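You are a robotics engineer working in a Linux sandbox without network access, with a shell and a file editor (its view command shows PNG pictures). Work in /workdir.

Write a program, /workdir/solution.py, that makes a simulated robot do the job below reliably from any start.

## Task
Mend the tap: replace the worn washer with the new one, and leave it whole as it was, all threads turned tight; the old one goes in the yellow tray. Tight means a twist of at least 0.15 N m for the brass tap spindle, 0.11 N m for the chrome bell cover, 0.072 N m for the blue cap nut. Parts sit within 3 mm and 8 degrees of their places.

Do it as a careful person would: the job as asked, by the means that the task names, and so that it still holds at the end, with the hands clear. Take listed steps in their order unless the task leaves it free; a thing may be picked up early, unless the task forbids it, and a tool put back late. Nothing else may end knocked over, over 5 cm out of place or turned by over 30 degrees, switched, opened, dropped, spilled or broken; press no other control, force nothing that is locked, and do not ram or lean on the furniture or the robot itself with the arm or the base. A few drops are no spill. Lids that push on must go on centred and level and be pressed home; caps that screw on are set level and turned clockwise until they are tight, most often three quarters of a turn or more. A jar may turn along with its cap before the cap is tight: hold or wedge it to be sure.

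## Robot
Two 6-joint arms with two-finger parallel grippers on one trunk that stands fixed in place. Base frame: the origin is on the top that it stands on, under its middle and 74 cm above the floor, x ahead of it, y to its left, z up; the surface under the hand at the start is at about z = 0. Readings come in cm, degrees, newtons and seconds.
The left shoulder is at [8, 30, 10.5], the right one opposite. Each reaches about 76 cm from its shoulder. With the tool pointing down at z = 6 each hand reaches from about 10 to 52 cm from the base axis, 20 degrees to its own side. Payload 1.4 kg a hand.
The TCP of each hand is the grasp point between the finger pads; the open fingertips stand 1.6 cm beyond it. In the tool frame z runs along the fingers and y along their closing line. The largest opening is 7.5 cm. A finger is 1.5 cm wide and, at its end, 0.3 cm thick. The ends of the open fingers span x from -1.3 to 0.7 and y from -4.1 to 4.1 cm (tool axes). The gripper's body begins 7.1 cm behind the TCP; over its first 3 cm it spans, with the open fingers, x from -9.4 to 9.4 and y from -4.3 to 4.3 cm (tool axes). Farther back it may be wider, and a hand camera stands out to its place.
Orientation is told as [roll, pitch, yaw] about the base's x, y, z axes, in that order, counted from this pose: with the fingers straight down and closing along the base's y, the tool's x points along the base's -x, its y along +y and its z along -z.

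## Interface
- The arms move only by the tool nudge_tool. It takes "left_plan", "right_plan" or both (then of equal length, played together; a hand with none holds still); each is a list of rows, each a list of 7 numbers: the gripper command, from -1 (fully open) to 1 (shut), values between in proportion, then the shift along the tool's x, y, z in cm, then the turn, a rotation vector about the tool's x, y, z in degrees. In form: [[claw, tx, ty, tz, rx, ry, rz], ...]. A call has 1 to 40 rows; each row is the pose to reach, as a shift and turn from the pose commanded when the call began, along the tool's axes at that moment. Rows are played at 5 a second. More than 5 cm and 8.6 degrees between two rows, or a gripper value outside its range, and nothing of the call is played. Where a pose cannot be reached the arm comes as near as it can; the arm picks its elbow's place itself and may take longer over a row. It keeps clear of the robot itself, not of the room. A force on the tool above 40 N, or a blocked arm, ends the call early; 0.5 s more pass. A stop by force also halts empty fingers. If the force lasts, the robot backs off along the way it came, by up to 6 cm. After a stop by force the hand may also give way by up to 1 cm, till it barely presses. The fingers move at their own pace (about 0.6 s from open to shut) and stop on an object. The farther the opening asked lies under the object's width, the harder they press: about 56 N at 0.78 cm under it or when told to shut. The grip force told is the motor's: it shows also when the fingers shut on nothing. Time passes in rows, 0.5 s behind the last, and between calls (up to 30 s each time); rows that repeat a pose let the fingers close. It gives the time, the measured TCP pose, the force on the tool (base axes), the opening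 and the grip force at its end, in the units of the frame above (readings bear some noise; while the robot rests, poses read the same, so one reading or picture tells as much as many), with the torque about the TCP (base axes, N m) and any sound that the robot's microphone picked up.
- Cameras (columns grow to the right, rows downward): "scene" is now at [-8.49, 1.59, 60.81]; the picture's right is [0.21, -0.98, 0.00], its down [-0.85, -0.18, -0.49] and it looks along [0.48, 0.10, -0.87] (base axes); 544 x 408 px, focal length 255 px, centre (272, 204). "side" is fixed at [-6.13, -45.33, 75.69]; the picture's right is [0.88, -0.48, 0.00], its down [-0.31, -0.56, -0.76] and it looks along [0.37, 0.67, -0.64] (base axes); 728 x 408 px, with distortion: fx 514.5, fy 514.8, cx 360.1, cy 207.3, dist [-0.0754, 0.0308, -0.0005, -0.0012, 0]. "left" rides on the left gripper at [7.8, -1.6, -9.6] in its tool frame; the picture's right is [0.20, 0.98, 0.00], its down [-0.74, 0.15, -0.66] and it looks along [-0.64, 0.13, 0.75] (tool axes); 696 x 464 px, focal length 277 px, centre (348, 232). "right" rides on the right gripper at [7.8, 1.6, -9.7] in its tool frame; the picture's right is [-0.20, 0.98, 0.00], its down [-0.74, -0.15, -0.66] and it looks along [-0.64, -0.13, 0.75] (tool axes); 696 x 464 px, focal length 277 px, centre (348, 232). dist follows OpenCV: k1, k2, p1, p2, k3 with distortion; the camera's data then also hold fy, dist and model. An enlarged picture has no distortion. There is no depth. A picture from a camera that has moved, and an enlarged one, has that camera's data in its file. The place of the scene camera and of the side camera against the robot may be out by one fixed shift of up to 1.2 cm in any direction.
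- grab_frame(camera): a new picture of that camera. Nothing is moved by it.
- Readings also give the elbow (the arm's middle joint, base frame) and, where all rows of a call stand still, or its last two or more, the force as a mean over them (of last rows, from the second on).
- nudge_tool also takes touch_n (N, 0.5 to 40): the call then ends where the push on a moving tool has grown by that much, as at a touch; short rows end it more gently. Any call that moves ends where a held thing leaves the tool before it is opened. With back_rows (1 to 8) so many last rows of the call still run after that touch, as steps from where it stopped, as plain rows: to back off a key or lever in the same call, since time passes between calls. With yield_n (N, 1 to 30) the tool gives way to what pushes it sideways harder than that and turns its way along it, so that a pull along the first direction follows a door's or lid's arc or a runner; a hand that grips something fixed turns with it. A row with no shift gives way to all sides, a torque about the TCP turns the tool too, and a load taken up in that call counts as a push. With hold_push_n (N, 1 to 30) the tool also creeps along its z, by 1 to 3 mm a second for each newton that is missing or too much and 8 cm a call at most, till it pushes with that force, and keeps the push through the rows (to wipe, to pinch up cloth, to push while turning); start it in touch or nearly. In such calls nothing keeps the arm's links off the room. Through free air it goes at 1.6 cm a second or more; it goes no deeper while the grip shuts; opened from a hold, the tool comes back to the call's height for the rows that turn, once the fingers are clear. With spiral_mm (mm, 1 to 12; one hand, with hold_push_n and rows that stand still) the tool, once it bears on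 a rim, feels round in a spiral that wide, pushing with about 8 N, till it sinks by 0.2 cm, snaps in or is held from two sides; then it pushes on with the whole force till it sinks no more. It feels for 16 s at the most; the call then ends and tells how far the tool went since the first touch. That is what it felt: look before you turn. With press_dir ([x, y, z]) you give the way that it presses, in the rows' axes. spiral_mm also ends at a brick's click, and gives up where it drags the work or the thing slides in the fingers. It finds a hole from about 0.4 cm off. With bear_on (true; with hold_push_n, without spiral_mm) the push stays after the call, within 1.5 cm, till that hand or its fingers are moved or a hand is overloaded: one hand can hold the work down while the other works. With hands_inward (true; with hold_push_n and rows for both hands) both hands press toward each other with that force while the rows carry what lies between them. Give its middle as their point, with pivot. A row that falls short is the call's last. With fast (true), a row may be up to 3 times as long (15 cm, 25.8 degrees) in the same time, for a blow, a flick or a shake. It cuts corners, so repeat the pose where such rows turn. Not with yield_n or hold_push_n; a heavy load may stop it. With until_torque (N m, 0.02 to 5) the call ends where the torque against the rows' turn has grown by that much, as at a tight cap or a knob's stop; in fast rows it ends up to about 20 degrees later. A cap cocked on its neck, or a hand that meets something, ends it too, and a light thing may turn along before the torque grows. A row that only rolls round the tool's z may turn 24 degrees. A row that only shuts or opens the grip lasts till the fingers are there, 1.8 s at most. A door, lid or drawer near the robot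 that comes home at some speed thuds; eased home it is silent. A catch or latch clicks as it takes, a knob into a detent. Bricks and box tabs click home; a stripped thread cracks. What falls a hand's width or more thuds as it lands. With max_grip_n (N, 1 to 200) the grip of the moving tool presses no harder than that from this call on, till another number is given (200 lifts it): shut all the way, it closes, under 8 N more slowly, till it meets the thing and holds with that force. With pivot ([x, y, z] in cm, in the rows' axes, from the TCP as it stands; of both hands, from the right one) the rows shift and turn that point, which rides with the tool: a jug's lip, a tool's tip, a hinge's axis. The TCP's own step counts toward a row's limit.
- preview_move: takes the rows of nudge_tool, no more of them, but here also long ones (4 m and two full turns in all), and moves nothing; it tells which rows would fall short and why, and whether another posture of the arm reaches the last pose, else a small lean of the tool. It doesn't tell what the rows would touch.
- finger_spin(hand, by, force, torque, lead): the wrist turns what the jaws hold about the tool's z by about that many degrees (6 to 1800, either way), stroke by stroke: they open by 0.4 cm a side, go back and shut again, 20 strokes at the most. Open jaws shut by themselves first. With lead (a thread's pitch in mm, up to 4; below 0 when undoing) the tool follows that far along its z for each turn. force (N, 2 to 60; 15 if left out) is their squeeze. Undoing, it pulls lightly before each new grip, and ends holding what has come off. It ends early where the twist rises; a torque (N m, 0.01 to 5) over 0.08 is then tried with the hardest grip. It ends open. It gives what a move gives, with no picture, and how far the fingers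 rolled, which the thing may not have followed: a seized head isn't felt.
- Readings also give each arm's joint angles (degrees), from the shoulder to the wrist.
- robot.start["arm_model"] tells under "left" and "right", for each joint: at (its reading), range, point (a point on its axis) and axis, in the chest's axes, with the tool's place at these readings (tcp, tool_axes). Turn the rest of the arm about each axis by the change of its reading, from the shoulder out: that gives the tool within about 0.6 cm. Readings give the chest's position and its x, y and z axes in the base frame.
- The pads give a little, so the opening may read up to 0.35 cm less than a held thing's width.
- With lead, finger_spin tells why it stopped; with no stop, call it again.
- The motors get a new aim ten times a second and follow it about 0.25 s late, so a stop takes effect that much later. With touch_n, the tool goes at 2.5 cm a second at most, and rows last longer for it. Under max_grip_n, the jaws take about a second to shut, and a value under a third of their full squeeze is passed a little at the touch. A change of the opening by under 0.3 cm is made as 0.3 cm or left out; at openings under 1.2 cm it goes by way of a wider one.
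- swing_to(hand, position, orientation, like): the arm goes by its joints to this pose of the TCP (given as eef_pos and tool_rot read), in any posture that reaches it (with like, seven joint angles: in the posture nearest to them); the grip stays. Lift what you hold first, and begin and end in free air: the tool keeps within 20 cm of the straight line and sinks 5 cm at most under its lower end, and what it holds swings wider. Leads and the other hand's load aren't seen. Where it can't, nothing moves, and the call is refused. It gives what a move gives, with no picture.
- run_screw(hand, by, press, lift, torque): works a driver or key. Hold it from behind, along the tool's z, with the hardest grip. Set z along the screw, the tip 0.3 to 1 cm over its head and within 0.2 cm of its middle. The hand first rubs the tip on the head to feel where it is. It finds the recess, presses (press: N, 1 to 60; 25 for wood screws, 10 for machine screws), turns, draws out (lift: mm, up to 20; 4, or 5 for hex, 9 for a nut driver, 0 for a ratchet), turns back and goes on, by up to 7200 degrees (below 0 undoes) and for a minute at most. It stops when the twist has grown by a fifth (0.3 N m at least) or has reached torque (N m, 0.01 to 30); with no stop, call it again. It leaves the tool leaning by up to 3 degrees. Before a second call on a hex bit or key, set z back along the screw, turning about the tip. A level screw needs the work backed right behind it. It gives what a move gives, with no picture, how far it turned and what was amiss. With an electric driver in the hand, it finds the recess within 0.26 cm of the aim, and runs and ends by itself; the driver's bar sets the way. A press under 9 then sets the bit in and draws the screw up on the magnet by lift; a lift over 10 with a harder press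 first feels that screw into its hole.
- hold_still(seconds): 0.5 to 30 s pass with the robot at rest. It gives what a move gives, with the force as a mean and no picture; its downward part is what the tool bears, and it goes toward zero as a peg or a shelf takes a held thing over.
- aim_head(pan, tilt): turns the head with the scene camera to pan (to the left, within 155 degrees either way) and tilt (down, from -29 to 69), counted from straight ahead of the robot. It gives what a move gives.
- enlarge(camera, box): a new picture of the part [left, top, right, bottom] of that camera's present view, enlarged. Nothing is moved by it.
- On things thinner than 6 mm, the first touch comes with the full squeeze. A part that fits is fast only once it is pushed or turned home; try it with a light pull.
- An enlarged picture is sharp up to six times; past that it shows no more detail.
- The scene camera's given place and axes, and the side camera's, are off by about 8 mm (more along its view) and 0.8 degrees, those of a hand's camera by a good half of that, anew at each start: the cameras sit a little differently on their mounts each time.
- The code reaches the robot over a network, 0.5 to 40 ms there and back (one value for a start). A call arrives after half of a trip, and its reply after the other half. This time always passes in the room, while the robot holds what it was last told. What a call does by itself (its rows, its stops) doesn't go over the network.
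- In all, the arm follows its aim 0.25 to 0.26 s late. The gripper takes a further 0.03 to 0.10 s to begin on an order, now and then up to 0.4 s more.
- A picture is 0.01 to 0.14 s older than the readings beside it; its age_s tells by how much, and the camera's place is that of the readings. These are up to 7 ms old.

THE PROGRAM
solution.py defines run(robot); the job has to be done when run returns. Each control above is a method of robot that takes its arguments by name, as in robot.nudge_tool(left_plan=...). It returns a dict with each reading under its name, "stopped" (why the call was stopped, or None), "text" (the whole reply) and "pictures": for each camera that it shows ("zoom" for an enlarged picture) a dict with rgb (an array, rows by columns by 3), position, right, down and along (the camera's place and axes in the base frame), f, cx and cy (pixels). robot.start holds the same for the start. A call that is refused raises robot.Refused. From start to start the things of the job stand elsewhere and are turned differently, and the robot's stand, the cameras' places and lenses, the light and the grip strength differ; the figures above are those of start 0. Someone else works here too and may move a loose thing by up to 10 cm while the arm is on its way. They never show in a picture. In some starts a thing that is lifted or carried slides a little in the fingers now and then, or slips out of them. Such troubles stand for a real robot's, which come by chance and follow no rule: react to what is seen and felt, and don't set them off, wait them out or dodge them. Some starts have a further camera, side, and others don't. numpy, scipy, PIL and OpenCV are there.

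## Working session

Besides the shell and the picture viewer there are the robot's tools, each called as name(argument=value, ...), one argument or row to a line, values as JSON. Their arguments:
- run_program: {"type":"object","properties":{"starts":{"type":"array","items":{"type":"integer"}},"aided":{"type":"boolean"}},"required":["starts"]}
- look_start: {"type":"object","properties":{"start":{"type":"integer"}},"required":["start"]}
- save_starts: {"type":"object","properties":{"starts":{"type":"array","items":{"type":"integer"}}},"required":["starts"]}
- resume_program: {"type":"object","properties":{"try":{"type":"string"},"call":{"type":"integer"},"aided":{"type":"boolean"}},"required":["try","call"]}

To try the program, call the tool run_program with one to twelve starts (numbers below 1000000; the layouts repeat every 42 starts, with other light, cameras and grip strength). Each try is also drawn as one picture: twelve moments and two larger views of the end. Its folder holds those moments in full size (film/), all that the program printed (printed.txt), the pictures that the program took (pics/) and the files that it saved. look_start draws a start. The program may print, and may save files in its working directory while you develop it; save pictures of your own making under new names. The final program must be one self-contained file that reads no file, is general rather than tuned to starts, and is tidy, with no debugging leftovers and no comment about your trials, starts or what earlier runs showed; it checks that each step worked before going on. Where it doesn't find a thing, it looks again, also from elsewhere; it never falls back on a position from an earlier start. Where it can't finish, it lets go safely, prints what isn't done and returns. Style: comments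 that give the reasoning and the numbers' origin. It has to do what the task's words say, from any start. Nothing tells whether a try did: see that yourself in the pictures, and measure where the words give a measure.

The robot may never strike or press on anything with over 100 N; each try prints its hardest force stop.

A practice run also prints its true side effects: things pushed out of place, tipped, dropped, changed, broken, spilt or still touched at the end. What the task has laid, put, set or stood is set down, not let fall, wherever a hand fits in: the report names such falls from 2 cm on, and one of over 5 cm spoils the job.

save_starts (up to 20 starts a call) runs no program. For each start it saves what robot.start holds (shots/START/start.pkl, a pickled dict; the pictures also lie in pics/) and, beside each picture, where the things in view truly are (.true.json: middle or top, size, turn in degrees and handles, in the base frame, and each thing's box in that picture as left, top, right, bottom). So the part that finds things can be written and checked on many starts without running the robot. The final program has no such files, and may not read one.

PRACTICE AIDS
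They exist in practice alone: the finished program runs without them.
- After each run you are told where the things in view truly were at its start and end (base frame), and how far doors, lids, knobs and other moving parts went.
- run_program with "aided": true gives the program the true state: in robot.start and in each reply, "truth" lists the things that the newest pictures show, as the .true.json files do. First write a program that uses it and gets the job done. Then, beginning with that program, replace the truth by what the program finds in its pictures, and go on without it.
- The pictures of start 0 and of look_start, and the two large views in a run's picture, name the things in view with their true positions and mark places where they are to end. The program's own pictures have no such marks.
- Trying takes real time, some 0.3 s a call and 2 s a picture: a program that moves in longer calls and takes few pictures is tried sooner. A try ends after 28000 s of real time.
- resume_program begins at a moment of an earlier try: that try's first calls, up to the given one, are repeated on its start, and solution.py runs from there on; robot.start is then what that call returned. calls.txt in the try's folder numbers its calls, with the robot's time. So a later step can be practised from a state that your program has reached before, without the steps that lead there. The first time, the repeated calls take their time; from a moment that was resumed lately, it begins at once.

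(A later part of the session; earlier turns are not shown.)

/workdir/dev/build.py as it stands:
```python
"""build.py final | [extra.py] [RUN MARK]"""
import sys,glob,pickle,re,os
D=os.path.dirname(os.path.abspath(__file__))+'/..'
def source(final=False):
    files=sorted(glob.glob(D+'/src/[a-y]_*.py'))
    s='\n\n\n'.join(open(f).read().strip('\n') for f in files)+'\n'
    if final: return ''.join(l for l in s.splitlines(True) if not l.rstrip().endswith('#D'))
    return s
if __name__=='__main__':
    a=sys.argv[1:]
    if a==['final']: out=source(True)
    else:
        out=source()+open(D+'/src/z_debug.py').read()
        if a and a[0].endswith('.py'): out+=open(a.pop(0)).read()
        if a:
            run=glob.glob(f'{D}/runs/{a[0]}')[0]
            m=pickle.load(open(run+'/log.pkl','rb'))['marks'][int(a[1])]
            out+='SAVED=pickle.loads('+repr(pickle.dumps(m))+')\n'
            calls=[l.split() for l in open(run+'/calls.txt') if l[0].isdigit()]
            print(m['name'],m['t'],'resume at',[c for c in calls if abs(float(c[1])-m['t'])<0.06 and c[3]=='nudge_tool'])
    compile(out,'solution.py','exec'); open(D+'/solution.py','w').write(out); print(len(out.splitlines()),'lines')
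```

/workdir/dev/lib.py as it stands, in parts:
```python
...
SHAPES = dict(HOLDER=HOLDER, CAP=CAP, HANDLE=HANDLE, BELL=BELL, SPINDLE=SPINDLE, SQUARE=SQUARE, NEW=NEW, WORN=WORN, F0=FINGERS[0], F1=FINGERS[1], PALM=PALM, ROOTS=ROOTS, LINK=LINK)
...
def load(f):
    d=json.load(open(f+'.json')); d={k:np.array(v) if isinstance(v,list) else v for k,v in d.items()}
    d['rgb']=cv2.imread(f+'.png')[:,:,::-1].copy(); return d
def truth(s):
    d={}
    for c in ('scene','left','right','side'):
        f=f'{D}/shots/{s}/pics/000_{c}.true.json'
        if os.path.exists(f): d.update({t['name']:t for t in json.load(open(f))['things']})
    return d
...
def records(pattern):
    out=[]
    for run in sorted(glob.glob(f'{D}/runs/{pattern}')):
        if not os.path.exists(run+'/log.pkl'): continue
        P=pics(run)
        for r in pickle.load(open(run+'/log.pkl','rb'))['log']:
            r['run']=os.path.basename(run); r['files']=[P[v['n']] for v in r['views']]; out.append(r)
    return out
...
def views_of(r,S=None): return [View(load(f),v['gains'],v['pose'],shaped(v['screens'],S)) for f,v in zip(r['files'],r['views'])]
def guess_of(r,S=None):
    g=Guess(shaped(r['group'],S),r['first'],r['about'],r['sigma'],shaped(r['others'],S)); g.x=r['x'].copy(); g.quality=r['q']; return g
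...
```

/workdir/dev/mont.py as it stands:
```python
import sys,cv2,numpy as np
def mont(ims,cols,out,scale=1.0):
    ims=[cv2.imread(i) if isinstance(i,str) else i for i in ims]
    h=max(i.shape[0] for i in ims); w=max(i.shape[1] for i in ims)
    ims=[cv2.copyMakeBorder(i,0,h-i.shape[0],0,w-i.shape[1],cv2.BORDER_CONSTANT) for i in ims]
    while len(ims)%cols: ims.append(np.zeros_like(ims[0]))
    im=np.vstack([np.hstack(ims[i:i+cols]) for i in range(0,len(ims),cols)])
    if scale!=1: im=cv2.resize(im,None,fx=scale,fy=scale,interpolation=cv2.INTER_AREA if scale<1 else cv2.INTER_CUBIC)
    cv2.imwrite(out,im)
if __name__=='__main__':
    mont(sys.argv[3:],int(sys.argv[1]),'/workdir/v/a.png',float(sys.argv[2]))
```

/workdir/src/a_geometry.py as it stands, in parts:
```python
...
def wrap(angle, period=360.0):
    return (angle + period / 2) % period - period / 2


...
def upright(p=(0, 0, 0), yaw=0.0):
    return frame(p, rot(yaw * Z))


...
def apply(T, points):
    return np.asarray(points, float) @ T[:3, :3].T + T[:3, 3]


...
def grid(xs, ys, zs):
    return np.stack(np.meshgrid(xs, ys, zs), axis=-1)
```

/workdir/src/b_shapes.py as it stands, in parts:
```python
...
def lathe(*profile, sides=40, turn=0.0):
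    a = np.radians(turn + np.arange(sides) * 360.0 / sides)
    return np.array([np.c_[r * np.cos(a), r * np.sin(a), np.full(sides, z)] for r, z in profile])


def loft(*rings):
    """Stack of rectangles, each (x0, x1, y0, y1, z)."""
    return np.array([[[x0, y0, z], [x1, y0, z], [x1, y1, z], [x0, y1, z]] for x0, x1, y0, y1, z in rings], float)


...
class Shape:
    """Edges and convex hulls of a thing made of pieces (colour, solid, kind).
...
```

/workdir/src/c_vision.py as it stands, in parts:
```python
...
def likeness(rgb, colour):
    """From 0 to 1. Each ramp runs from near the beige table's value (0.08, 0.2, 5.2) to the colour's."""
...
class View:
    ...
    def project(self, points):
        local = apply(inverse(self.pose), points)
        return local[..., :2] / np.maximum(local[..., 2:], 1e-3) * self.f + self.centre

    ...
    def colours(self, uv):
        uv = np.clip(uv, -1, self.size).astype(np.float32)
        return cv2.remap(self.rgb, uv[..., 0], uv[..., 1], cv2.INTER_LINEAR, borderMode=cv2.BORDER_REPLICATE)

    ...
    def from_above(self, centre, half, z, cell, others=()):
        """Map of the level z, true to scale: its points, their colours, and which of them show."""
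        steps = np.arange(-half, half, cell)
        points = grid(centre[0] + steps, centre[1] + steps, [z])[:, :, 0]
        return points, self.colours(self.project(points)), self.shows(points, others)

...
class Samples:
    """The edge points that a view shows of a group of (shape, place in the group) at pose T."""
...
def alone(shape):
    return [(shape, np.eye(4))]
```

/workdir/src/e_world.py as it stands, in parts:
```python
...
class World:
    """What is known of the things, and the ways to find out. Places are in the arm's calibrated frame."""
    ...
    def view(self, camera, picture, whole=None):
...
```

```bash
cd /workdir; cat runs/029_start34/out.txt | grep -v -E 'stroke|snug|STOP' | cut -c1-170 | head -170
```

```text
   0.0 MARK 0 look the things over 
   0.0 find_tap  q 0.87 [ 0.03  0.57  0.79  0.27  0.02 -2.65]
   5.2 survey  q 0.78 [-0.11 -0.05  0.4  -0.22 -0.02 -3.25]
   8.5 survey  q 0.83 [ 0.1  -0.08  0.27  1.13  0.02 -0.33]
  12.6 survey  q 0.79 [-0.08  0.32  0.36  1.35  0.14 -0.71]
  15.4 survey  q 0.77 [-0.02  0.3   0.24  1.09  0.34 -0.96]
  15.4 fingers  q 0.8 [ 0.17 -0.06 -0.74  0.05  0.18 -0.27]
  15.4 offsets [  0.01   0.14  -0.09  -0.11   0.17  -2.47  24.72   6.9  -17.15] cost 3.95
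  15.4 scene  q 0.75 [-0.12  0.14  0.76 -0.14 -0.19 -0.49]
  15.4 tray 0.99 [ 32.8 -16.2   0. ] 90.0
  15.4 suspects new washer scene [(array([21.79, 38.01]), 10.3)]
  15.4 find new washer q 0.87 [ 0.44  0.46 -0.02 -0.01 -0.01 -0.57]
  15.4    CHECK new washer err [ 0.24  0.17 -0.27] true [12.14 28.98  2.2 ] tilt 0.02 0 yaw 16.57 -69.0
  15.4 MARK 1 take off the cap nut 
  18.4 tap  q 0.79 [-0.01  0.15  0.01 -0.3  -0.16 -0.28]
  18.4 on tap cap nut q 0.73 [-0.   -0.    0.    0.02  0.    0.  ]
  25.2 closed cap nut 2.0
 100.8 pull 0.05
 108.7 pull 0.04
 116.2 pull 0.04
 123.7 pull 0.05
 131.6 pull 0.04
 139.2 pull 0.75
 139.2 off cap nut 13.81
 142.7 slid? 0.51 0.54 [-0.01  0.07 -0.1   0.11 -1.78  0.  ]
 142.7 held cap nut q 0.51 [ 0.    0.06 -0.07 -0.03  0.03  0.  ]
 142.7    CHECK cap nut err [ 0.05 -0.13 -0.04] true [ 0.13  0.15 15.7 ] tilt 0.45 0 yaw 60.87 40.0
 145.8 slid? 0.52 0.58 [ 0.09  0.04 -0.08  0.26 -3.41 -0.  ]
 145.8 held cap nut q 0.52 [ 0.05  0.03 -0.03  0.02 -0.01  0.  ]
 147.0 lag [-0.33 -0.17  0.56 -0.74 -0.07 -0.26]
 147.0 MARK 2 mishap something is in the way of the cap nut
 150.5 slid? 0.67 0.64 [ 0.34  0.07 -0.33  0.04  2.24  0.  ]
 150.5 held cap nut q 0.67 [ 0.23  0.05 -0.23 -0.06  0.19  0.  ]
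 154.0 slid? 0.74 0.79 [ 0.11  0.03 -0.14  0.06  1.16  0.  ]
 154.0 held cap nut q 0.74 [ 0.08  0.03 -0.12  0.    0.18  0.  ]
 155.2 lag [ 0.06 -0.03  0.19  0.15  0.18  0.21]
 159.7 set cap nut [ 0.04 -0.17 -0.38] 0.17 [-0.01 -0.14  0.43 -0.1  -0.03 -0.1 ]
 162.9 loose cap nut q 0.7 [-0.01  0.14  0.08 -0.01 -0.    0.  ]
 162.9    CHECK cap nut err [ 0.39 -0.26 -0.27] true [ -3.63 -13.33   0.9 ] tilt 0.01 0 yaw 33.94 13.0
 162.9 MARK 3 take off the handle 
 165.5 tap  q 0.77 [ 0.03  0.1  -0.02 -0.43 -0.36  0.29]
 165.5 on tap handle q 0.81 [-0.01 -0.   -0.   -0.01 -0.01 -0.01]
 172.6 closed handle 2.41
 174.9 held handle q 0.77 [ 0.2   0.01  0.09  0.01 -0.6   0.02]
 174.9    CHECK handle err [-0.15 -0.08  0.09] true [ 0.23 -0.19 15.4 ] tilt 1.27 1 yaw 10.82 11.0
 178.3 slid? 0.61 0.63 [ 0.08 -0.   -0.07  0.1  -1.35 -0.34]
 178.3 held handle q 0.61 [ 0.03 -0.   -0.03  0.01 -0.18 -0.02]
 179.7 lag [-0.01 -0.13  0.3  -0.57 -0.06  0.02]
 183.1 set handle [ 0.03 -0.13  0.07] 0.61 [ 0.04  0.02  0.32 -0.03  0.09 -0.02]
 186.2 loose handle q 0.76 [ 0.05  0.09  0.06 -0.12  0.02 -0.09]
 186.2    CHECK handle err [-0.04 -0.39  0.11] true [  7.95 -11.36   0.6 ] tilt 0.12 0 yaw -11.97 -12.0
 186.2 MARK 4 take off the bell cover 
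 189.3 tap  q 0.76 [-0.11  0.11  0.08 -0.37 -0.2  -0.07]
 189.3 on tap bell cover q 0.84 [-0.    0.    0.01  0.02 -0.08 -0.  ]
 196.5 closed bell cover 4.32
 221.9 pull 0.03
 229.4 pull 0.03
 237.1 pull 0.04
 244.8 pull 0.03
 252.3 pull 0.03
 260.7 pull 0.66
 260.7 off bell cover 6.71
 264.8 slid? 0.74 0.8 [-0.08  0.02 -0.12  0.88  0.93  0.  ]
 264.8 held bell cover q 0.74 [-0.08  0.01 -0.11  0.3   0.73  0.  ]
 264.8    CHECK bell cover err [ 0.09 -0.22 -0.04] true [ 0.11  0.29 16.9 ] tilt 0.55 1 yaw 61.26 55.0
 268.6 held bell cover q 0.84 [-0.01  0.01  0.01  0.51 -0.32  0.  ]
 269.7 lag [-0.08 -0.17  0.01 -0.08  0.19 -0.52]
 273.1 set bell cover [-0.02 -0.23 -0.07] 0.15 [ 0.07 -0.05  0.47 -0.03 -0.09  0.1 ]
 276.4 loose bell cover q 0.76 [ 0.08  0.11 -0.   -0.04  0.    0.  ]
 276.4    CHECK bell cover err [-0.18  0.23 -0.12] true [-2.91 13.92  2.4 ] tilt 0.04 0 yaw 89.38 83.0
 276.4 MARK 5 take off the spindle 
 278.9 tap  q 0.58 [-0.12 -0.04 -0.01 -0.38 -0.33 -0.24]
 278.9 on tap spindle q 0.64 [-0.   -0.01 -0.   -0.01  0.06 -0.34]
 286.1 closed spindle 2.38
 336.1 pull 0.01
 343.8 pull 0.02
 352.0 pull 0.03
 359.7 pull 0.03
 368.5 pull 0.78
 368.5 off spindle 7.04
 372.0 slid? 0.61 0.6 [ 0.17  0.11 -0.21  1.27  1.43 -1.27]
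 372.0 held spindle q 0.61 [ 0.16  0.1  -0.21  1.29  1.04 -1.34]
 372.0    CHECK spindle err [ 0.19 -0.15 -0.15] true [ 0.13  0.15 13.3 ] tilt 1.55 1 yaw 56.23 57.0
 375.3 slid? 0.71 0.7 [-0.01  0.    0.01  0.18 -0.41  0.71]
 375.3 held spindle q 0.71 [-0.01  0.    0.01  0.15 -0.25  0.69]
 376.6 lag [-0.14 -0.03  0.2  -0.26  0.09  0.13]
 379.9 set spindle [-0.16 -0.02  0.03] 0.27 [-0.02  0.02  0.37 -0.   -0.    0.  ]
 383.7 loose spindle q 0.7 [ 0.06  0.02 -0.08 -0.46 -0.2   0.4 ]
 383.7    CHECK spindle err [ 0.24 -0.11 -0.21] true [ 15.99 -11.86   3.8 ] tilt 0.5 0 yaw 33.32 33.0
 383.7 MARK 6 put the worn washer in the yellow tray 
 386.6 tap  q 0.58 [ 0.05  0.15 -0.05 -0.65 -0.63  0.27]
 386.6 on tap worn washer q 0.84 [ 0.01 -0.01  0.11 -0.01  0.03  0.  ]
 393.8 closed worn washer 0.59
 395.8 held worn washer q 0.86 [ 0.15  0.01 -0.01 -0.04 -0.07 -0.  ]
 395.8    CHECK worn washer err [ 0.23 -0.18 -0.  ] true [-0.15  0.13  9.3 ] tilt 0.97 0 yaw -0.1 0.0
 398.2 tray [(np.float32(0.86037284), array([ 0. , -0.4,  0. ])), (np.float32(0.09374799), array([-11.2,  10.8,   0. ]))]
 400.3 slid? 0.73 0.75 [ 0.36  0.07 -0.25 -0.13  2.44 -0.  ]
 400.3 held worn washer q 0.73 [ 0.17  0.05 -0.12 -0.02  0.13  0.  ]
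 401.5 lag [ 0.1   0.27 -0.32  0.39  0.05  0.31]
 402.6 set worn washer [0.21 0.09 0.43] 0.3 [ 0.09 -0.17  0.4  -0.5  -0.32  0.  ]
 405.8 loose worn washer q 0.52 [ 0.12 -0.   -0.03 -0.02  0.07  0.  ]
 405.8    CHECK worn washer err [ 0.23 -0.16  0.04] true [22.87 -4.51  2.1 ] tilt 0.07 0 yaw -9.14 -9.0
 405.8 MARK 7 fit the new washer 
 410.7 loose new washer q 0.79 [-0.46  0.55  0.12  0.18 -0.01  0.  ]
 417.5 closed new washer 0.59
 418.6 slid? 0.71 0.71 [-0.    0.03  0.06 -0.12 -0.11  0.  ]
 418.6 held new washer q 0.71 [-0.    0.03  0.06 -0.09  0.02  0.  ]
 418.6    CHECK new washer err [-0.06  0.71  0.23] true [13.27 28.48  4.8 ] tilt 0.24 0 yaw 16.55 -69.0
 423.5 tap  q 0.6 [-0.22  0.01  0.02 -0.51 -0.18 -0.35]
 423.5 slid? 0.63 0.7 [-0.18 -0.04  0.17 -0.03 -0.52  0.  ]
 423.5 held new washer q 0.63 [-0.17 -0.04  0.2   0.01  0.29 -0.  ]
 428.0 tap  q 0.59 [ 0.01  0.15 -0.01 -0.58 -0.29  0.16]
 428.0 slid? 0.67 0.66 [-0.14 -0.02  0.14  0.06 -0.52  0.  ]
 428.0 held new washer q 0.67 [-0.14 -0.02  0.15  0.03 -0.28  0.  ]
 428.0 align new washer 7.35 [ 0.22 -0.11]
 431.6 tap  q 0.63 [ 0.02  0.07 -0.06 -0.52 -0.33  0.16]
 431.6 slid? 0.7 0.69 [-0.05  0.04  0.06  0.08  0.11 -0.  ]
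 431.6 held new washer q 0.7 [-0.05  0.04  0.06  0.07  0.04 -0.  ]
 431.6 align new washer 7.35 [0.1 0. ]
 435.6 TRY new washer 7.0 (0, 0) 7.27
 442.3 TRY scrubbed 6.24
 443.9 seated 5.87
 443.9 MARK 8 mishap the new washer does not reach its seat
 446.9 slid? 0.6 0.66 [ 0.39  0.01 -0.42 -0.06 -0.06  0.  ]
 446.9 held new washer q 0.6 [ 0.37  0.01 -0.38 -0.05  0.29  0.  ]
 448.8 tap  q 0.6 [-0.08  0.06  0.06 -0.53 -0.24 -0.25]
 448.8 slid? 0.64 0.65 [-0.2  -0.04  0.18 -0.01 -0.82  0.  ]
 448.8 held new washer q 0.64 [-0.19 -0.04  0.2   0.03 -0.07  0.  ]
 453.3 tap  q 0.61 [-0.06  0.06 -0.02 -0.55 -0.32  0.04]
 453.3 slid? 0.68 0.7 [-0.14 -0.02  0.11  0.03 -0.93  0.  ]
 453.3 held new washer q 0.68 [-0.13 -0.02  0.13 -0.06 -0.33  0.  ]
 453.3 align new washer 7.35 [ 0.06 -0.13]
 456.9 tap  q 0.62 [ 0.02  0.13 -0.01 -0.55 -0.25  0.19]
 456.9 slid? 0.68 0.68 [-0.05  0.    0.06  0.07  0.44 -0.  ]
 456.9 held new washer q 0.68 [-0.05  0.    0.05  0.08  0.16  0.  ]
 456.9 align new washer 7.35 [0.08 0.03]
 461.9 TRY new washer 7.0 (0, 0) 7.24
 468.6 TRY scrubbed 6.66
 470.5 seated 5.83
 473.6 tap  q 0.57 [-0.07  0.06  0.01 -0.66 -0.56 -0.02]
 473.6 on tap new washer q 0.86 [ 0.04  0.02  0.13 -0.03  0.06 -0.  ]
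 473.6    CHECK new washer err [-0.06 -0.08 -0.05] true [0.06 0.08 7.3 ] tilt 0.86 0 yaw -92.1 -178.0
 473.6 MARK 9 fit the spindle 
 476.4 loose spindle q 0.71 [-0.07 -0.01 -0.   -0.2  -0.04 -0.38]
 483.6 closed spindle 2.38
 484.7 slid? 0.67 0.69 [ -0.08   0.05   0.08  -0.13 -14.46   1.3 ]
 484.7 held spindle q 0.67 [-0.08  0.06  0.08 -0.18 -0.    0.55]
 484.7    CHECK spindle err [ 0.29 -0.29 -0.15] true [ 15.95 -11.76   6.  ] tilt 0.25 1 yaw 33.2 33.0
 487.8 tap  q 0.6 [ 0.01  0.1  -0.   -0.54 -0.22 -0.02]
 487.8 slid? 0.56 0.56 [-0.07 -0.02  0.07  0.29 -0.87 -0.84]
 487.8 held spindle q 0.56 [-0.06 -0.03  0.06  0.12 -0.37 -0.87]
 493.1 tap  q 0.74 [-0.16  0.1   0.02 -0.53 -0.46  0.08]
 493.1 slid? 0.71 0.72 [-0.08 -0.02  0.08 -0.05 -0.17 -0.2 ]
 493.1 held spindle q 0.71 [-0.08 -0.02  0.08 -0.08 -0.08 -0.25]
 493.1 align spindle 9.35 [-0.07 -0.14]
 495.7 tap  q 0.72 [-0.13  0.   -0.   -0.56 -0.45 -0.16]
 495.7 slid? 0.69 0.7 [ 0.01  0.   -0.01  0.03 -0.04  0.07]
 495.7 held spindle q 0.69 [ 0.    0.   -0.01  0.02 -0.03  0.1 ]
 495.7 align spindle 9.35 [-0.09 -0.09]
 500.9 TRY spindle 9.0 (0, 0) 8.42
 506.1 TRY thread spindle (0, 0) 7.0 6.94
 507.4 pull 0.04
 589.9 tap  q 0.55 [-0.03 -0.01  0.06 -0.45 -0.27 -0.16]
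 589.9 on tap spindle q 0.65 [-0.   -0.    0.   -0.02  0.08  4.92]
 589.9    CHECK spindle err [-0. -0.  0.] true [ 0.   0.  10.2] tilt 0.53 0 yaw 88.73 89.0
 589.9 MARK 10 fit the bell cover 
 592.6 loose bell cover q 0.8 [ 0.03 -0.02  0.01 -0.   -0.01  0.  ]
 599.3 closed bell cover 4.3
 600.5 held bell cover q 0.82 [-0.02  0.    0.09 -0.16 -0.21  0.  ]
 600.5    CHECK bell cover err [-0.26  0.16  0.  ] true [-2.91 14.12  4.9 ] tilt 0.29 1 yaw 89.33 82.0
```

```bash
cd /workdir; python3 dev/lib.py 4 0.55 '02[69]*:square'; grep -h -E ' square \[' runs/02[69]*/out.txt; python3 dev/calib.py SQUARE '02[69]*' square 5.68
```

```text
10
 662.6 square [(np.float64(0.45), -33), (np.float64(0.13), -4), (np.float64(0.07), 25)]
 849.0 square [(np.float64(0.42), -33), (np.float64(0.11), -4), (np.float64(0.13), 25)]
 676.4 square [(np.float64(0.2), 42), (np.float64(0.05), 72), (np.float64(0.25), 101)]
 663.9 square [(np.float64(0.23), -59), (np.float64(0.12), -29), (np.float64(0.27), 1)]
 795.2 square [(np.float64(0.26), -59), (np.float64(0.12), -29), (np.float64(0.29), 2)]
 997.7 square [(np.float64(0.2), -59), (np.float64(0.11), -29), (np.float64(0.26), 2)]
 664.1 square [(np.float64(0.29), -39), (np.float64(0.14), -11), (np.float64(0.12), 19)]
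 763.9 square [(np.float64(0.36), -8), (np.float64(0.12), 23), (np.float64(0.11), 53)]
 704.9 square [(np.float64(0.17), 71), (np.float64(0.08), 102), (np.float64(0.16), 131)]
 695.7 square [(np.float64(0.22), 102), (np.float64(0.12), 132), (np.float64(0.18), 161)]
7 records
0 q [0.28 0.29 0.3  0.4 ]
1 q [0.2  0.28 0.31 0.39]
2 q [0.17 0.24 0.31 0.41]
3 q [0.19 0.28 0.31 0.4 ]
4 q [0.26 0.29 0.32 0.39]
0.37->0.369(0.004) 6.71->6.692(0.037)
```

View /workdir/v/a.png

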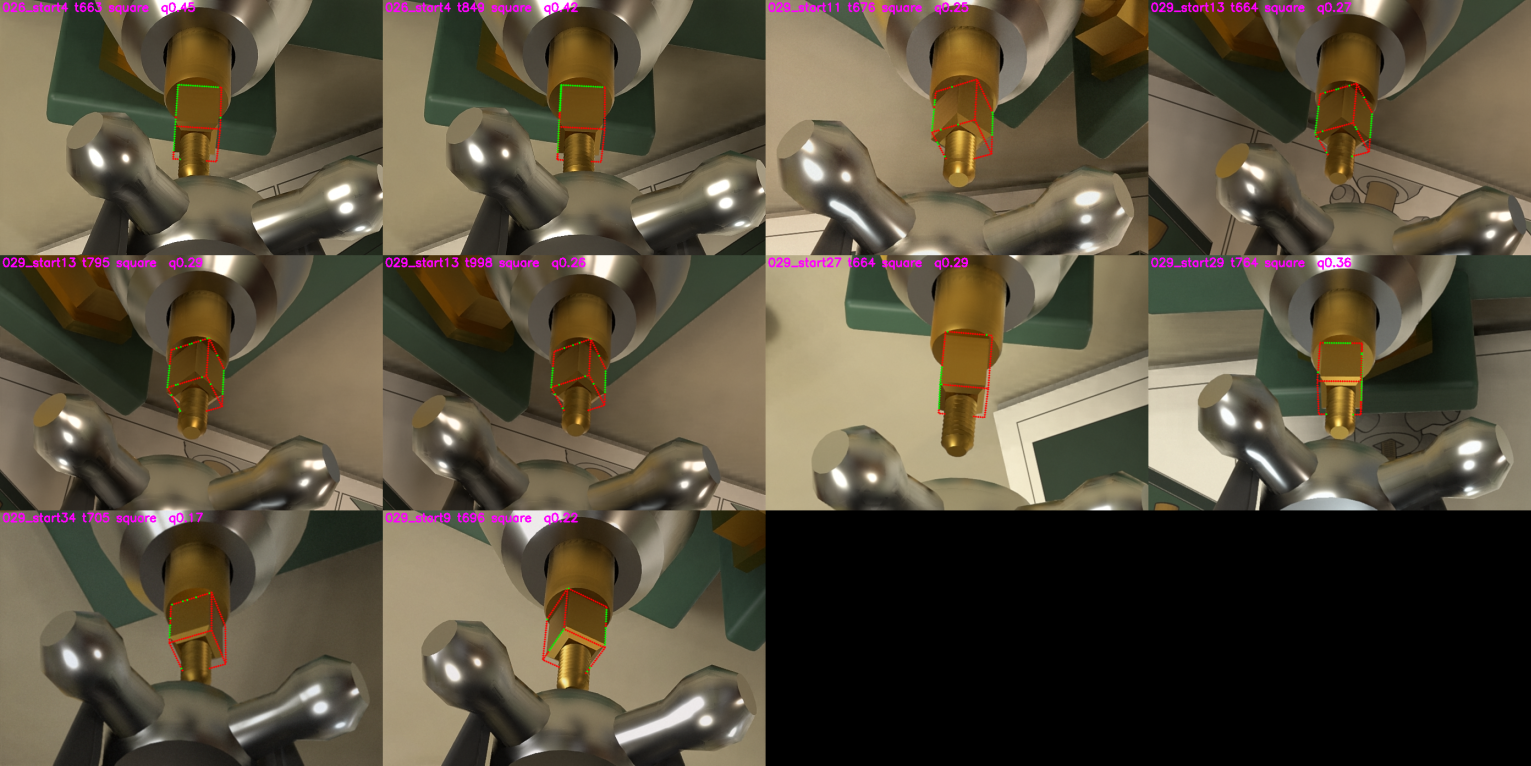

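```bash
cd /workdir; cat > dev/s1.py <<'EOF'
from lib import *
R=[r for r in records('02[69]*') if r['tag']=='square']
ims=[]
for r in R:
    v=views_of(r)[0]; g=guess_of(r)
    c=v.project(apply(g.pose,6.3*Z)).astype(int)
    im=np.asarray(v.picture['rgb'])[:,:,::-1]; im=cv2.getRectSubPix(np.ascontiguousarray(im),(200,240),(float(c[0]),float(c[1])))
    ims.append(np.clip(im*1.5,0,255).astype(np.uint8))
mont(ims,5,D+'/v/a.png',1.6)
EOF
python3 dev/s1.py; grep -h -E 'CHECK spindle' runs/02[69]*/out.txt | grep ' 10.2' | cut -c1-140
```

```text
 555.4    CHECK spindle err [-0. -0.  0.] true [ 0.   0.  10.2] tilt 0.57 0 yaw 95.79 97.0
 657.4    CHECK spindle err [-0.04 -0.09 -0.  ] true [ 0.04  0.09 10.2 ] tilt 0.49 0 yaw 89.85 90.0
 547.5    CHECK spindle err [-0. -0.  0.] true [ 0.   0.  10.2] tilt 0.18 0 yaw 88.12 88.0
 550.3    CHECK spindle err [ 0. -0.  0.] true [ 0.   0.  10.2] tilt 0.18 0 yaw 96.42 89.0
 544.5    CHECK spindle err [-0.  0.  0.] true [ 0.   0.  10.2] tilt 0.2 0 yaw -3.51 -3.0
 549.2    CHECK spindle err [ 0. -0.  0.] true [ 0.   0.  10.2] tilt 0.39 0 yaw 88.87 90.0
 649.2    CHECK spindle err [-0.  0.  0.] true [ 0.   0.  10.2] tilt 0.49 0 yaw 86.66 86.0
 589.9    CHECK spindle err [-0. -0.  0.] true [ 0.   0.  10.2] tilt 0.53 0 yaw 88.73 89.0
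 582.9    CHECK spindle err [-0.  0.  0.] true [ 0.   0.  10.2] tilt 0.21 0 yaw 178.49 179.0
```

View /workdir/v/a.png

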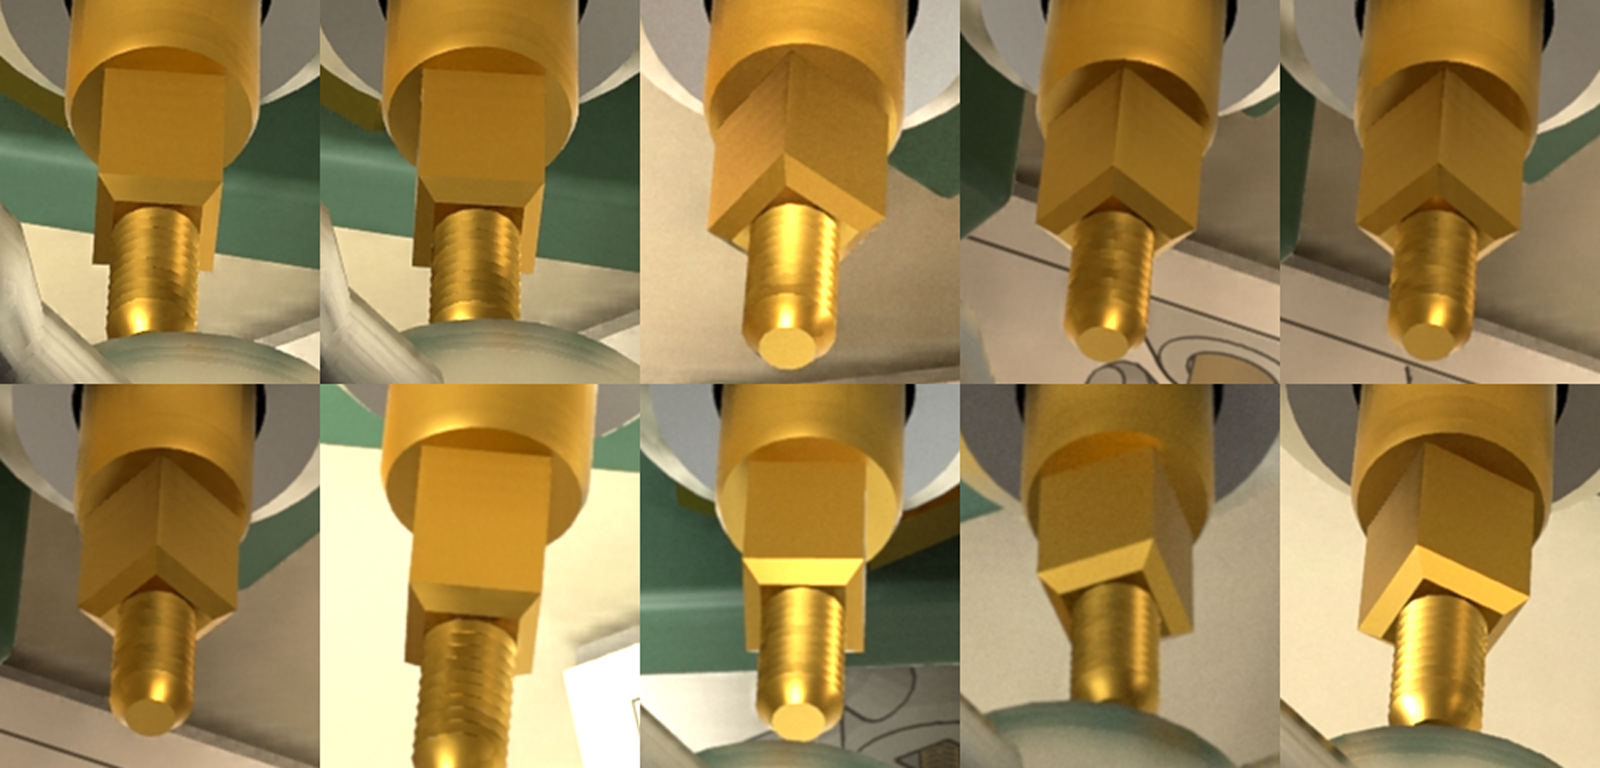

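```bash
cd /workdir; cat > dev/s2.py <<'EOF'
from lib import *
import lib
R=[r for r in records('02[69]*') if r['tag']=='square']
TRUE={'026_start4':97,'029_start11':88,'029_start13':89,'029_start27':90,'029_start29':86,'029_start34':89,'029_start9':179}
def sq(h=0.37,z0=5.68,z1=6.52,c=0.09): return Shape(('brass',loft((-h,h,-h,h,z0),(-h,h,-h,h,z1),(c-h,h-c,c-h,h-c,z1+c)),'sharp'))
stud=Shape(('brass', lathe((0.85, 0), (0.85, 0.64)), 'sharp'),('brass', lathe((0.89, 2.08), (0.89, 3.48), (0.56, 3.78), (0.56, 5.68)), 'round'),('brass', lathe((0.22, 6.6), (0.22, 7.52), (0.16, 7.6), sides=24), 'round'))
def score(v,S,T,others):
    s=Samples(v,alone(S),T,others,3)
    uv=v.project(apply(T,s.local))
    sh=grid(np.arange(-7,8),np.arange(-7,8),[0])[:,:,0,:2].reshape(-1,1,2)
    a,b=(np.sqrt(v.colours(uv+sh+k*s.normal)+10) for k in (-1.2,1.2))
    step=np.linalg.norm(a-b,axis=2); sc=(step/(step+0.5)).mean(1)
    return sc.max(), sh[sc.argmax(),0]
V=[views_of(r)[0] for r in R]
def setup(r):
    others=[(stud if n=='SPINDLE' else SHAPES[n],T) for n,T in r['others']]
    tap=[T for n,T in r['others'] if n=='HOLDER'][0]
    return others,tap
if __name__=='__main__':
  best_=[]
  for h in (0.35,0.36,0.37,0.38):
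    for z1 in (6.46,6.5,6.54,6.58):
        for c in (0.07,0.09,0.11):
            S=sq(h,5.68,z1,c); tot=[]
            for r,v in zip(R,V):
                others,tap=setup(r)
                tot.append(score(v,S,tap@upright(6.4*Z,TRUE[r['run']]),others)[0])
            best_.append((np.mean(tot),h,z1,c))
  best_.sort(reverse=True); print(np.array(best_[:6]))
  _,h,z1,c=best_[0]; S=sq(h,5.68,z1,c)
  for r,v in zip(R,V):
    others,tap=setup(r); Y=np.arange(-45,45,2.0)
    sc=[score(v,S,tap@upright(6.4*Z,TRUE[r['run']]+y),others) for y in Y]; k=np.argmax([s[0] for s in sc])
    far=max(s[0] for s,y in zip(sc,Y) if abs(wrap(y-Y[k],90))>15)
    print(r['run'],Y[k],round(float(sc[k][0]),2),sc[k][1],'far',round(float(far),2))
EOF
python3 dev/s2.py
```

```text
[[0.75 0.36 6.58 0.11]
 [0.75 0.35 6.58 0.11]
 [0.73 0.35 6.58 0.09]
 [0.73 0.36 6.54 0.11]
 [0.71 0.36 6.58 0.09]
 [0.7  0.35 6.54 0.11]]
026_start4 -1.0 0.73 [2 0] far 0.38
026_start4 1.0 0.74 [2 1] far 0.41
029_start11 1.0 0.7 [1 0] far 0.44
029_start13 -1.0 0.74 [1 1] far 0.48
029_start13 1.0 0.73 [1 2] far 0.46
029_start13 1.0 0.71 [1 0] far 0.44
029_start27 1.0 0.79 [1 4] far 0.4
029_start29 1.0 0.8 [0 0] far 0.45
029_start34 1.0 0.75 [ 1 -3] far 0.45
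029_start9 -1.0 0.82 [3 3] far 0.44
```

```bash
cd /workdir; awk '$1>395 && $1<432' runs/029_start9/out.txt | cut -c1-200; awk '$2>395 && $2<420' runs/029_start9/calls.txt | cut -c1-220; echo; awk '$1>545 && $1<590' runs/029_start17/out.txt | cut -c1-160 | head -20;  awk '$2>550 && $2<560' runs/029_start17/calls.txt | cut -c1-220
```

```text
 400.8 closed worn washer 0.59
 402.8 held worn washer q 0.86 [ 0.15  0.02  0.01  0.41 -0.16  0.  ]
 402.8    CHECK worn washer err [ 0.27 -0.01  0.06] true [-0.12  0.19  9.2 ] tilt 0.42 1 yaw -0.04 1.0
 405.3 tray [(np.float32(0.84481007), array([ 0. , -0.8,  0. ])), (np.float32(0.09293478), array([-13.6,   8.8,   0. ]))]
 407.3 held worn washer q 0.79 [ 0.21  0.03 -0.15  0.03  1.04  0.  ]
 408.4 lag [ 0.15  0.2  -0.06  0.09 -0.43  0.16]
 410.6 set worn washer [0.12 0.22 0.47] 0.47 [-0.06  0.02  0.62 -0.09 -0.05 -0.  ]
 413.8 loose worn washer q 0.06 [-0.12  0.13 -0.01 -0.   -0.    0.  ]
 413.8 MARK 6 mishap the worn washer is not where it was
 417.2 suspects worn washer scene [(array([41.54, -6.9 ]), 31.7), (array([ 15.74, -34.5 ]), 13.8), (array([  9.54, -21.1 ]), 12.3)]
 417.2 find worn washer q 0.15 [ 0.28 -0.05  0.01  0.    0.   -0.99]
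 417.2 find worn washer q 0.12 [ 0.23  0.18 -0.   -0.01  0.    0.21]
 417.2 find worn washer q 0.25 [ 0.24  0.34 -0.01 -0.01  0.01 -1.56]
 417.2 suspects worn washer left [(array([ 53.74, -10.1 ]), 6.9), (array([53.74, -3.1 ]), 5.3), (array([ 59.94, -10.7 ]), 3.9)]
 417.2 find worn washer q 0.11 [ 0.79 -0.6   0.05  0.01 -0.   -1.88]
 417.2 find worn washer q 0.11 [0.78 0.56 0.05 0.04 0.01 0.43]
 417.2 find worn washer q 0.3 [ 1.15  0.35  0.07  0.07 -0.01 -1.11]
 421.8 suspects worn washer scene [(array([ 15.74, -34.5 ]), 13.8), (array([53.34, -9.1 ]), 11.8), (array([  8.94, -27.3 ]), 11.5)]
 421.8 find worn washer q 0.12 [ 0.23  0.18 -0.   -0.01  0.    0.19]
 421.8 find worn washer q 0.18 [ 0.35 -0.52  0.02 -0.01  0.01 -0.4 ]
 421.8 find worn washer q 0.25 [ 0.83 -0.01  0.01  0.   -0.    0.1 ]
 421.8 suspects worn washer left [(array([18.34, -7.3 ]), 8.7), (array([ 62.94, -11.3 ]), 5.0), (array([27.34,  7.7 ]), 4.3)]
 421.8 find worn washer q 0.2 [-0.3  -0.16  0.01 -0.   -0.01  0.07]
 421.8 find worn washer q 0.11 [-1.24 -1.25 -0.   -0.01  0.    0.01]
 421.8 find worn washer q 0.0 [ 0.    0.01 -0.   -0.    0.   -0.  ]
 425.7 suspects worn washer scene [(array([34.34, -6.5 ]), 21.8), (array([29.54,  1.5 ]), 19.7), (array([32.14,  5.5 ]), 14.6)]
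 425.7 find worn washer q 0.18 [ 0.5  -0.51  0.02 -0.    0.   -0.58]
 425.7 find worn washer q 0.24 [-0.63 -0.85 -0.01 -0.    0.    0.84]
 425.7 find worn washer q 0.4 [ 0.05 -0.3   0.   -0.   -0.   -0.08]
 425.7 suspects worn washer left [(array([  7.54, -27.3 ]), 11.6), (array([ 4.34, -0.9 ]), 9.6), (array([  9.54, -20.7 ]), 7.7)]
 425.7 find worn washer q 0.28 [ 1.79  0.12  0.01 -0.01  0.02 -0.21]
 425.7 find worn washer q 0.17 [ 1.19 -0.4   0.01 -0.   -0.01  0.1 ]
 425.7 find worn washer q 0.16 [ 0.19 -0.34  0.01  0.03  0.02 -0.4 ]
 428.9 suspects worn washer scene [(array([ 15.74, -34.5 ]), 13.9), (array([  8.94, -27.3 ]), 11.8), (array([38.34,  3.3 ]), 11.6)]
 428.9 find worn washer q 0.12 [ 0.24  0.18 -0.   -0.01  0.    0.23]
 428.9 find worn washer q 0.2 [ 0.56  0.26  0.   -0.    0.    0.13]
 428.9 find worn washer q 0.18 [-0.42  0.13 -0.01  0.   -0.    0.3 ]
 428.9 suspects worn washer left [(array([  7.74, -26.7 ]), 12.3), (array([18.54, -7.7 ]), 4.8), (array([  8.14, -19.3 ]), 4.7)]
 428.9 find worn washer q 0.16 [ 1.62 -0.33  0.02 -0.    0.02 -0.09]
 428.9 find worn washer q 0.38 [-0.73 -1.06  0.03  0.   -0.01  0.3 ]
 428.9 find worn washer q 0.12 [ 0.6  -1.17  0.06  0.01 -0.01 -1.04]
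255 395.4 s nudge_tool
256 396.3 s nudge_tool
257 397.4 s nudge_tool
258 398.6 s nudge_tool
259 400.8 s nudge_tool
260 401.9 s nudge_tool
261 402.8 s nudge_tool
262 402.8 s grab_frame
263 402.9 s enlarge
264 405.3 s nudge_tool
265 405.3 s grab_frame
266 407.3 s nudge_tool
267 407.3 s grab_frame
268 407.4 s enlarge
269 408.4 s nudge_tool
270 409.5 s nudge_tool
271 410.6 s nudge_tool
272 411.6 s nudge_tool
273 412.7 s nudge_tool
274 413.8 s nudge_tool
275 413.8 s grab_frame
276 413.9 s enlarge
277 415.1 s nudge_tool
278 417.2 s nudge_tool
279 417.2 s grab_frame
280 417.2 s enlarge
281 417.5 s enlarge
282 417.6 s enlarge
283 417.7 s enlarge
284 417.8 s grab_frame
285 417.9 s enlarge
286 418.1 s enlarge
287 418.1 s enlarge

 547.5 loose bell cover q 0.79 [ 0.07  0.12 -0.05  0.01  0.04 -0.  ]
 554.4 closed bell cover 4.28
 555.5 held bell cover q 0.89 [-0.15 -0.01  0.17 -0.14 -0.11 -0.  ]
 555.5    CHECK bell cover err [-0.02 -0.14  0.04] true [19.36  0.44  4.4 ] tilt 0.77 1 yaw 61.06 58.0
 555.5 STOP stopped in row 5 (left hand): the held thing left the tool; the commanded pose is now the measured one
 557.6 MARK 9 mishap stopped in row 5 (left hand): the held thing left the tool; the commanded pose is now the measured one
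 560.5 suspects bell cover scene [(array([49.76,  3.6 ]), 26.1), (array([51.16,  9.4 ]), 24.5), (array([44.96, -1.8 ]), 19.7)]
 560.5 find bell cover q 0.16 [ 0.57 -0.48  0.02 -0.    0.01 -0.09]
 560.5 find bell cover q 0.25 [0.29 0.68 0.01 0.02 0.   0.94]
 560.5 find bell cover q 0.34 [ 0.74 -0.13  0.02 -0.    0.01 -0.19]
 560.5 suspects bell cover left [(array([51.36,  9.8 ]), 27.9), (array([49.56,  3.  ]), 24.9), (array([56.56,  8.4 ]), 23.5)]
 560.5 find bell cover q 0.24 [-0.18  1.04 -0.02 -0.03  0.03  0.71]
 560.5 find bell cover q 0.12 [ 1.08 -1.69  0.07  0.    0.03 -1.88]
 560.5 find bell cover q 0.14 [ 1.24 -0.52  0.05 -0.07  0.03 -1.11]
 564.8 suspects bell cover scene [(array([50.76,  9.6 ]), 30.1), (array([49.76,  5.2 ]), 27.7), (array([57.56,  9.8 ]), 22.1)]
 564.8 find bell cover q 0.26 [-0.2   0.45 -0.01  0.    0.   -0.36]
 564.8 find bell cover q 0.16 [-0.15  0.4  -0.    0.   -0.   -0.21]
 564.8 find bell cover q 0.3 [-0.53  1.41 -0.02  0.01  0.01  0.02]
 564.8 suspects bell cover left [(array([49.36,  4.6 ]), 30.3), (array([46.36,  2.  ]), 29.5), (array([50.56, 15.  ]), 28.3)]
 564.8 find bell cover q 0.08 [ 0.92 -2.2   0.16  0.03  0.02  0.58]
371 550.2 s nudge_tool
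372 551.3 s nudge_tool
373 552.4 s nudge_tool
374 554.4 s nudge_tool
375 555.5 s nudge_tool
376 555.5 s grab_frame
377 555.5 s enlarge
378 557.6 s nudge_tool
379 559.1 s nudge_tool
```

View /workdir/runs/029_start17/film.png

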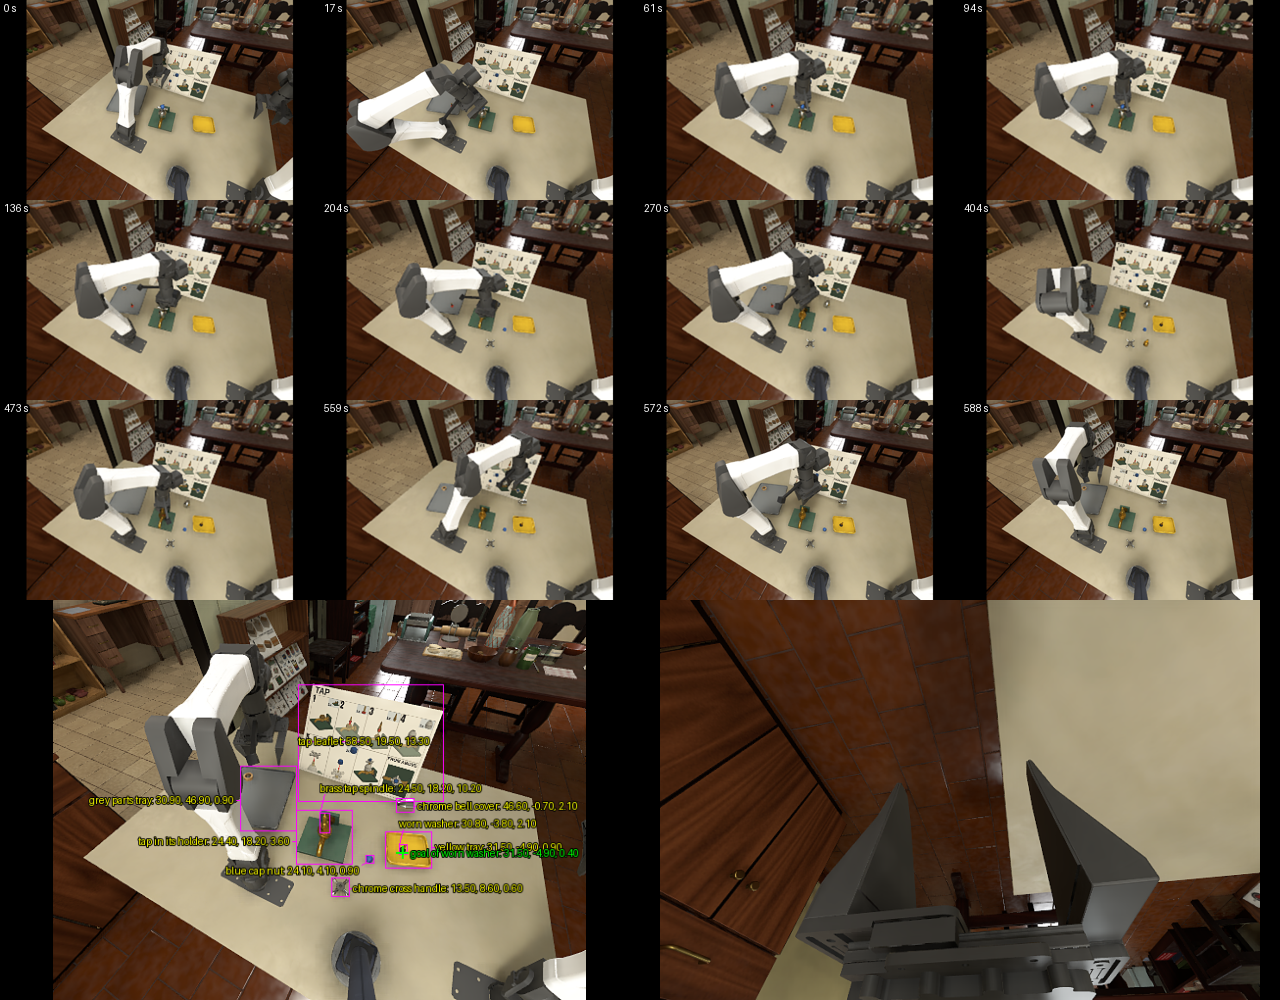

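```bash
cd /workdir; cat > dev/m1.py <<'EOF'
from lib import *
class Rb:
    def __init__(s,n): s.start=pickle.load(open(f'{D}/shots/{n}/start.pkl','rb'))
ims=[]
for n in map(int,sys.argv[1:]):
    rb=Rb(n); w=World(rb); t=truth(n)
    v=w.view('scene',rb.start['pictures']['scene'])
    pts,rgb,shown=v.from_above([30,15],48,0.5,0.3)
    sm=cv2.medianBlur(rgb,3)
    tab=likeness(sm,'table')>0.5; gy=likeness(sm,'grey')>0.5; ye=likeness(sm,'yellow')>0.5
    im=np.clip(rgb,0,255).astype(np.uint8)[:,:,::-1].copy(); m=np.zeros_like(im); m[tab]=(200,200,200); m[gy&~tab]=(200,100,0); m[ye]=(0,200,200); m[~shown]=(0,0,120)
    L=t['tap leaflet']; print(n,L['centre'],L['size'],L['yaw'],L['tilt'],t['tap in its holder']['centre'])
    ims.append(np.hstack([im,m]))
mont(ims,3,D+'/v/a.png',0.8)
EOF
python3 dev/m1.py 17 10 27 9 3 22 33 40 8
```

```text
17 [58.5, 19.5, 13.3] [42.0, 19.3, 26.5] -90.0 0 [24.4, 18.2, 3.6]
10 [58.5, 9.5, 13.3] [42.0, 19.3, 26.5] -90.0 0 [15.8, 4.6, 3.6]
27 [57.6, 8.6, 13.3] [42.0, 19.3, 26.5] -91.0 0 [33.3, -2.2, 3.6]
9 [58.5, 9.5, 13.3] [42.0, 19.3, 26.5] -90.0 0 [18.6, 5.2, 3.6]
3 [57.6, 8.9, 13.3] [42.0, 19.3, 26.5] -90.0 0 [24.5, 9.0, 3.6]
22 [63.0, 6.1, 13.3] [42.0, 19.3, 26.5] -91.0 0 [26.3, 7.7, 3.6]
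33 [63.5, 19.5, 13.3] [42.0, 19.3, 26.5] -90.0 0 [24.4, 16.8, 3.6]
40 [57.8, 13.9, 13.3] [42.0, 19.3, 26.5] -90.0 0 [23.8, 7.4, 3.6]
8 [62.7, 0.2, 13.3] [42.0, 19.3, 26.5] -91.0 0 [25.7, -3.1, 3.6]
```

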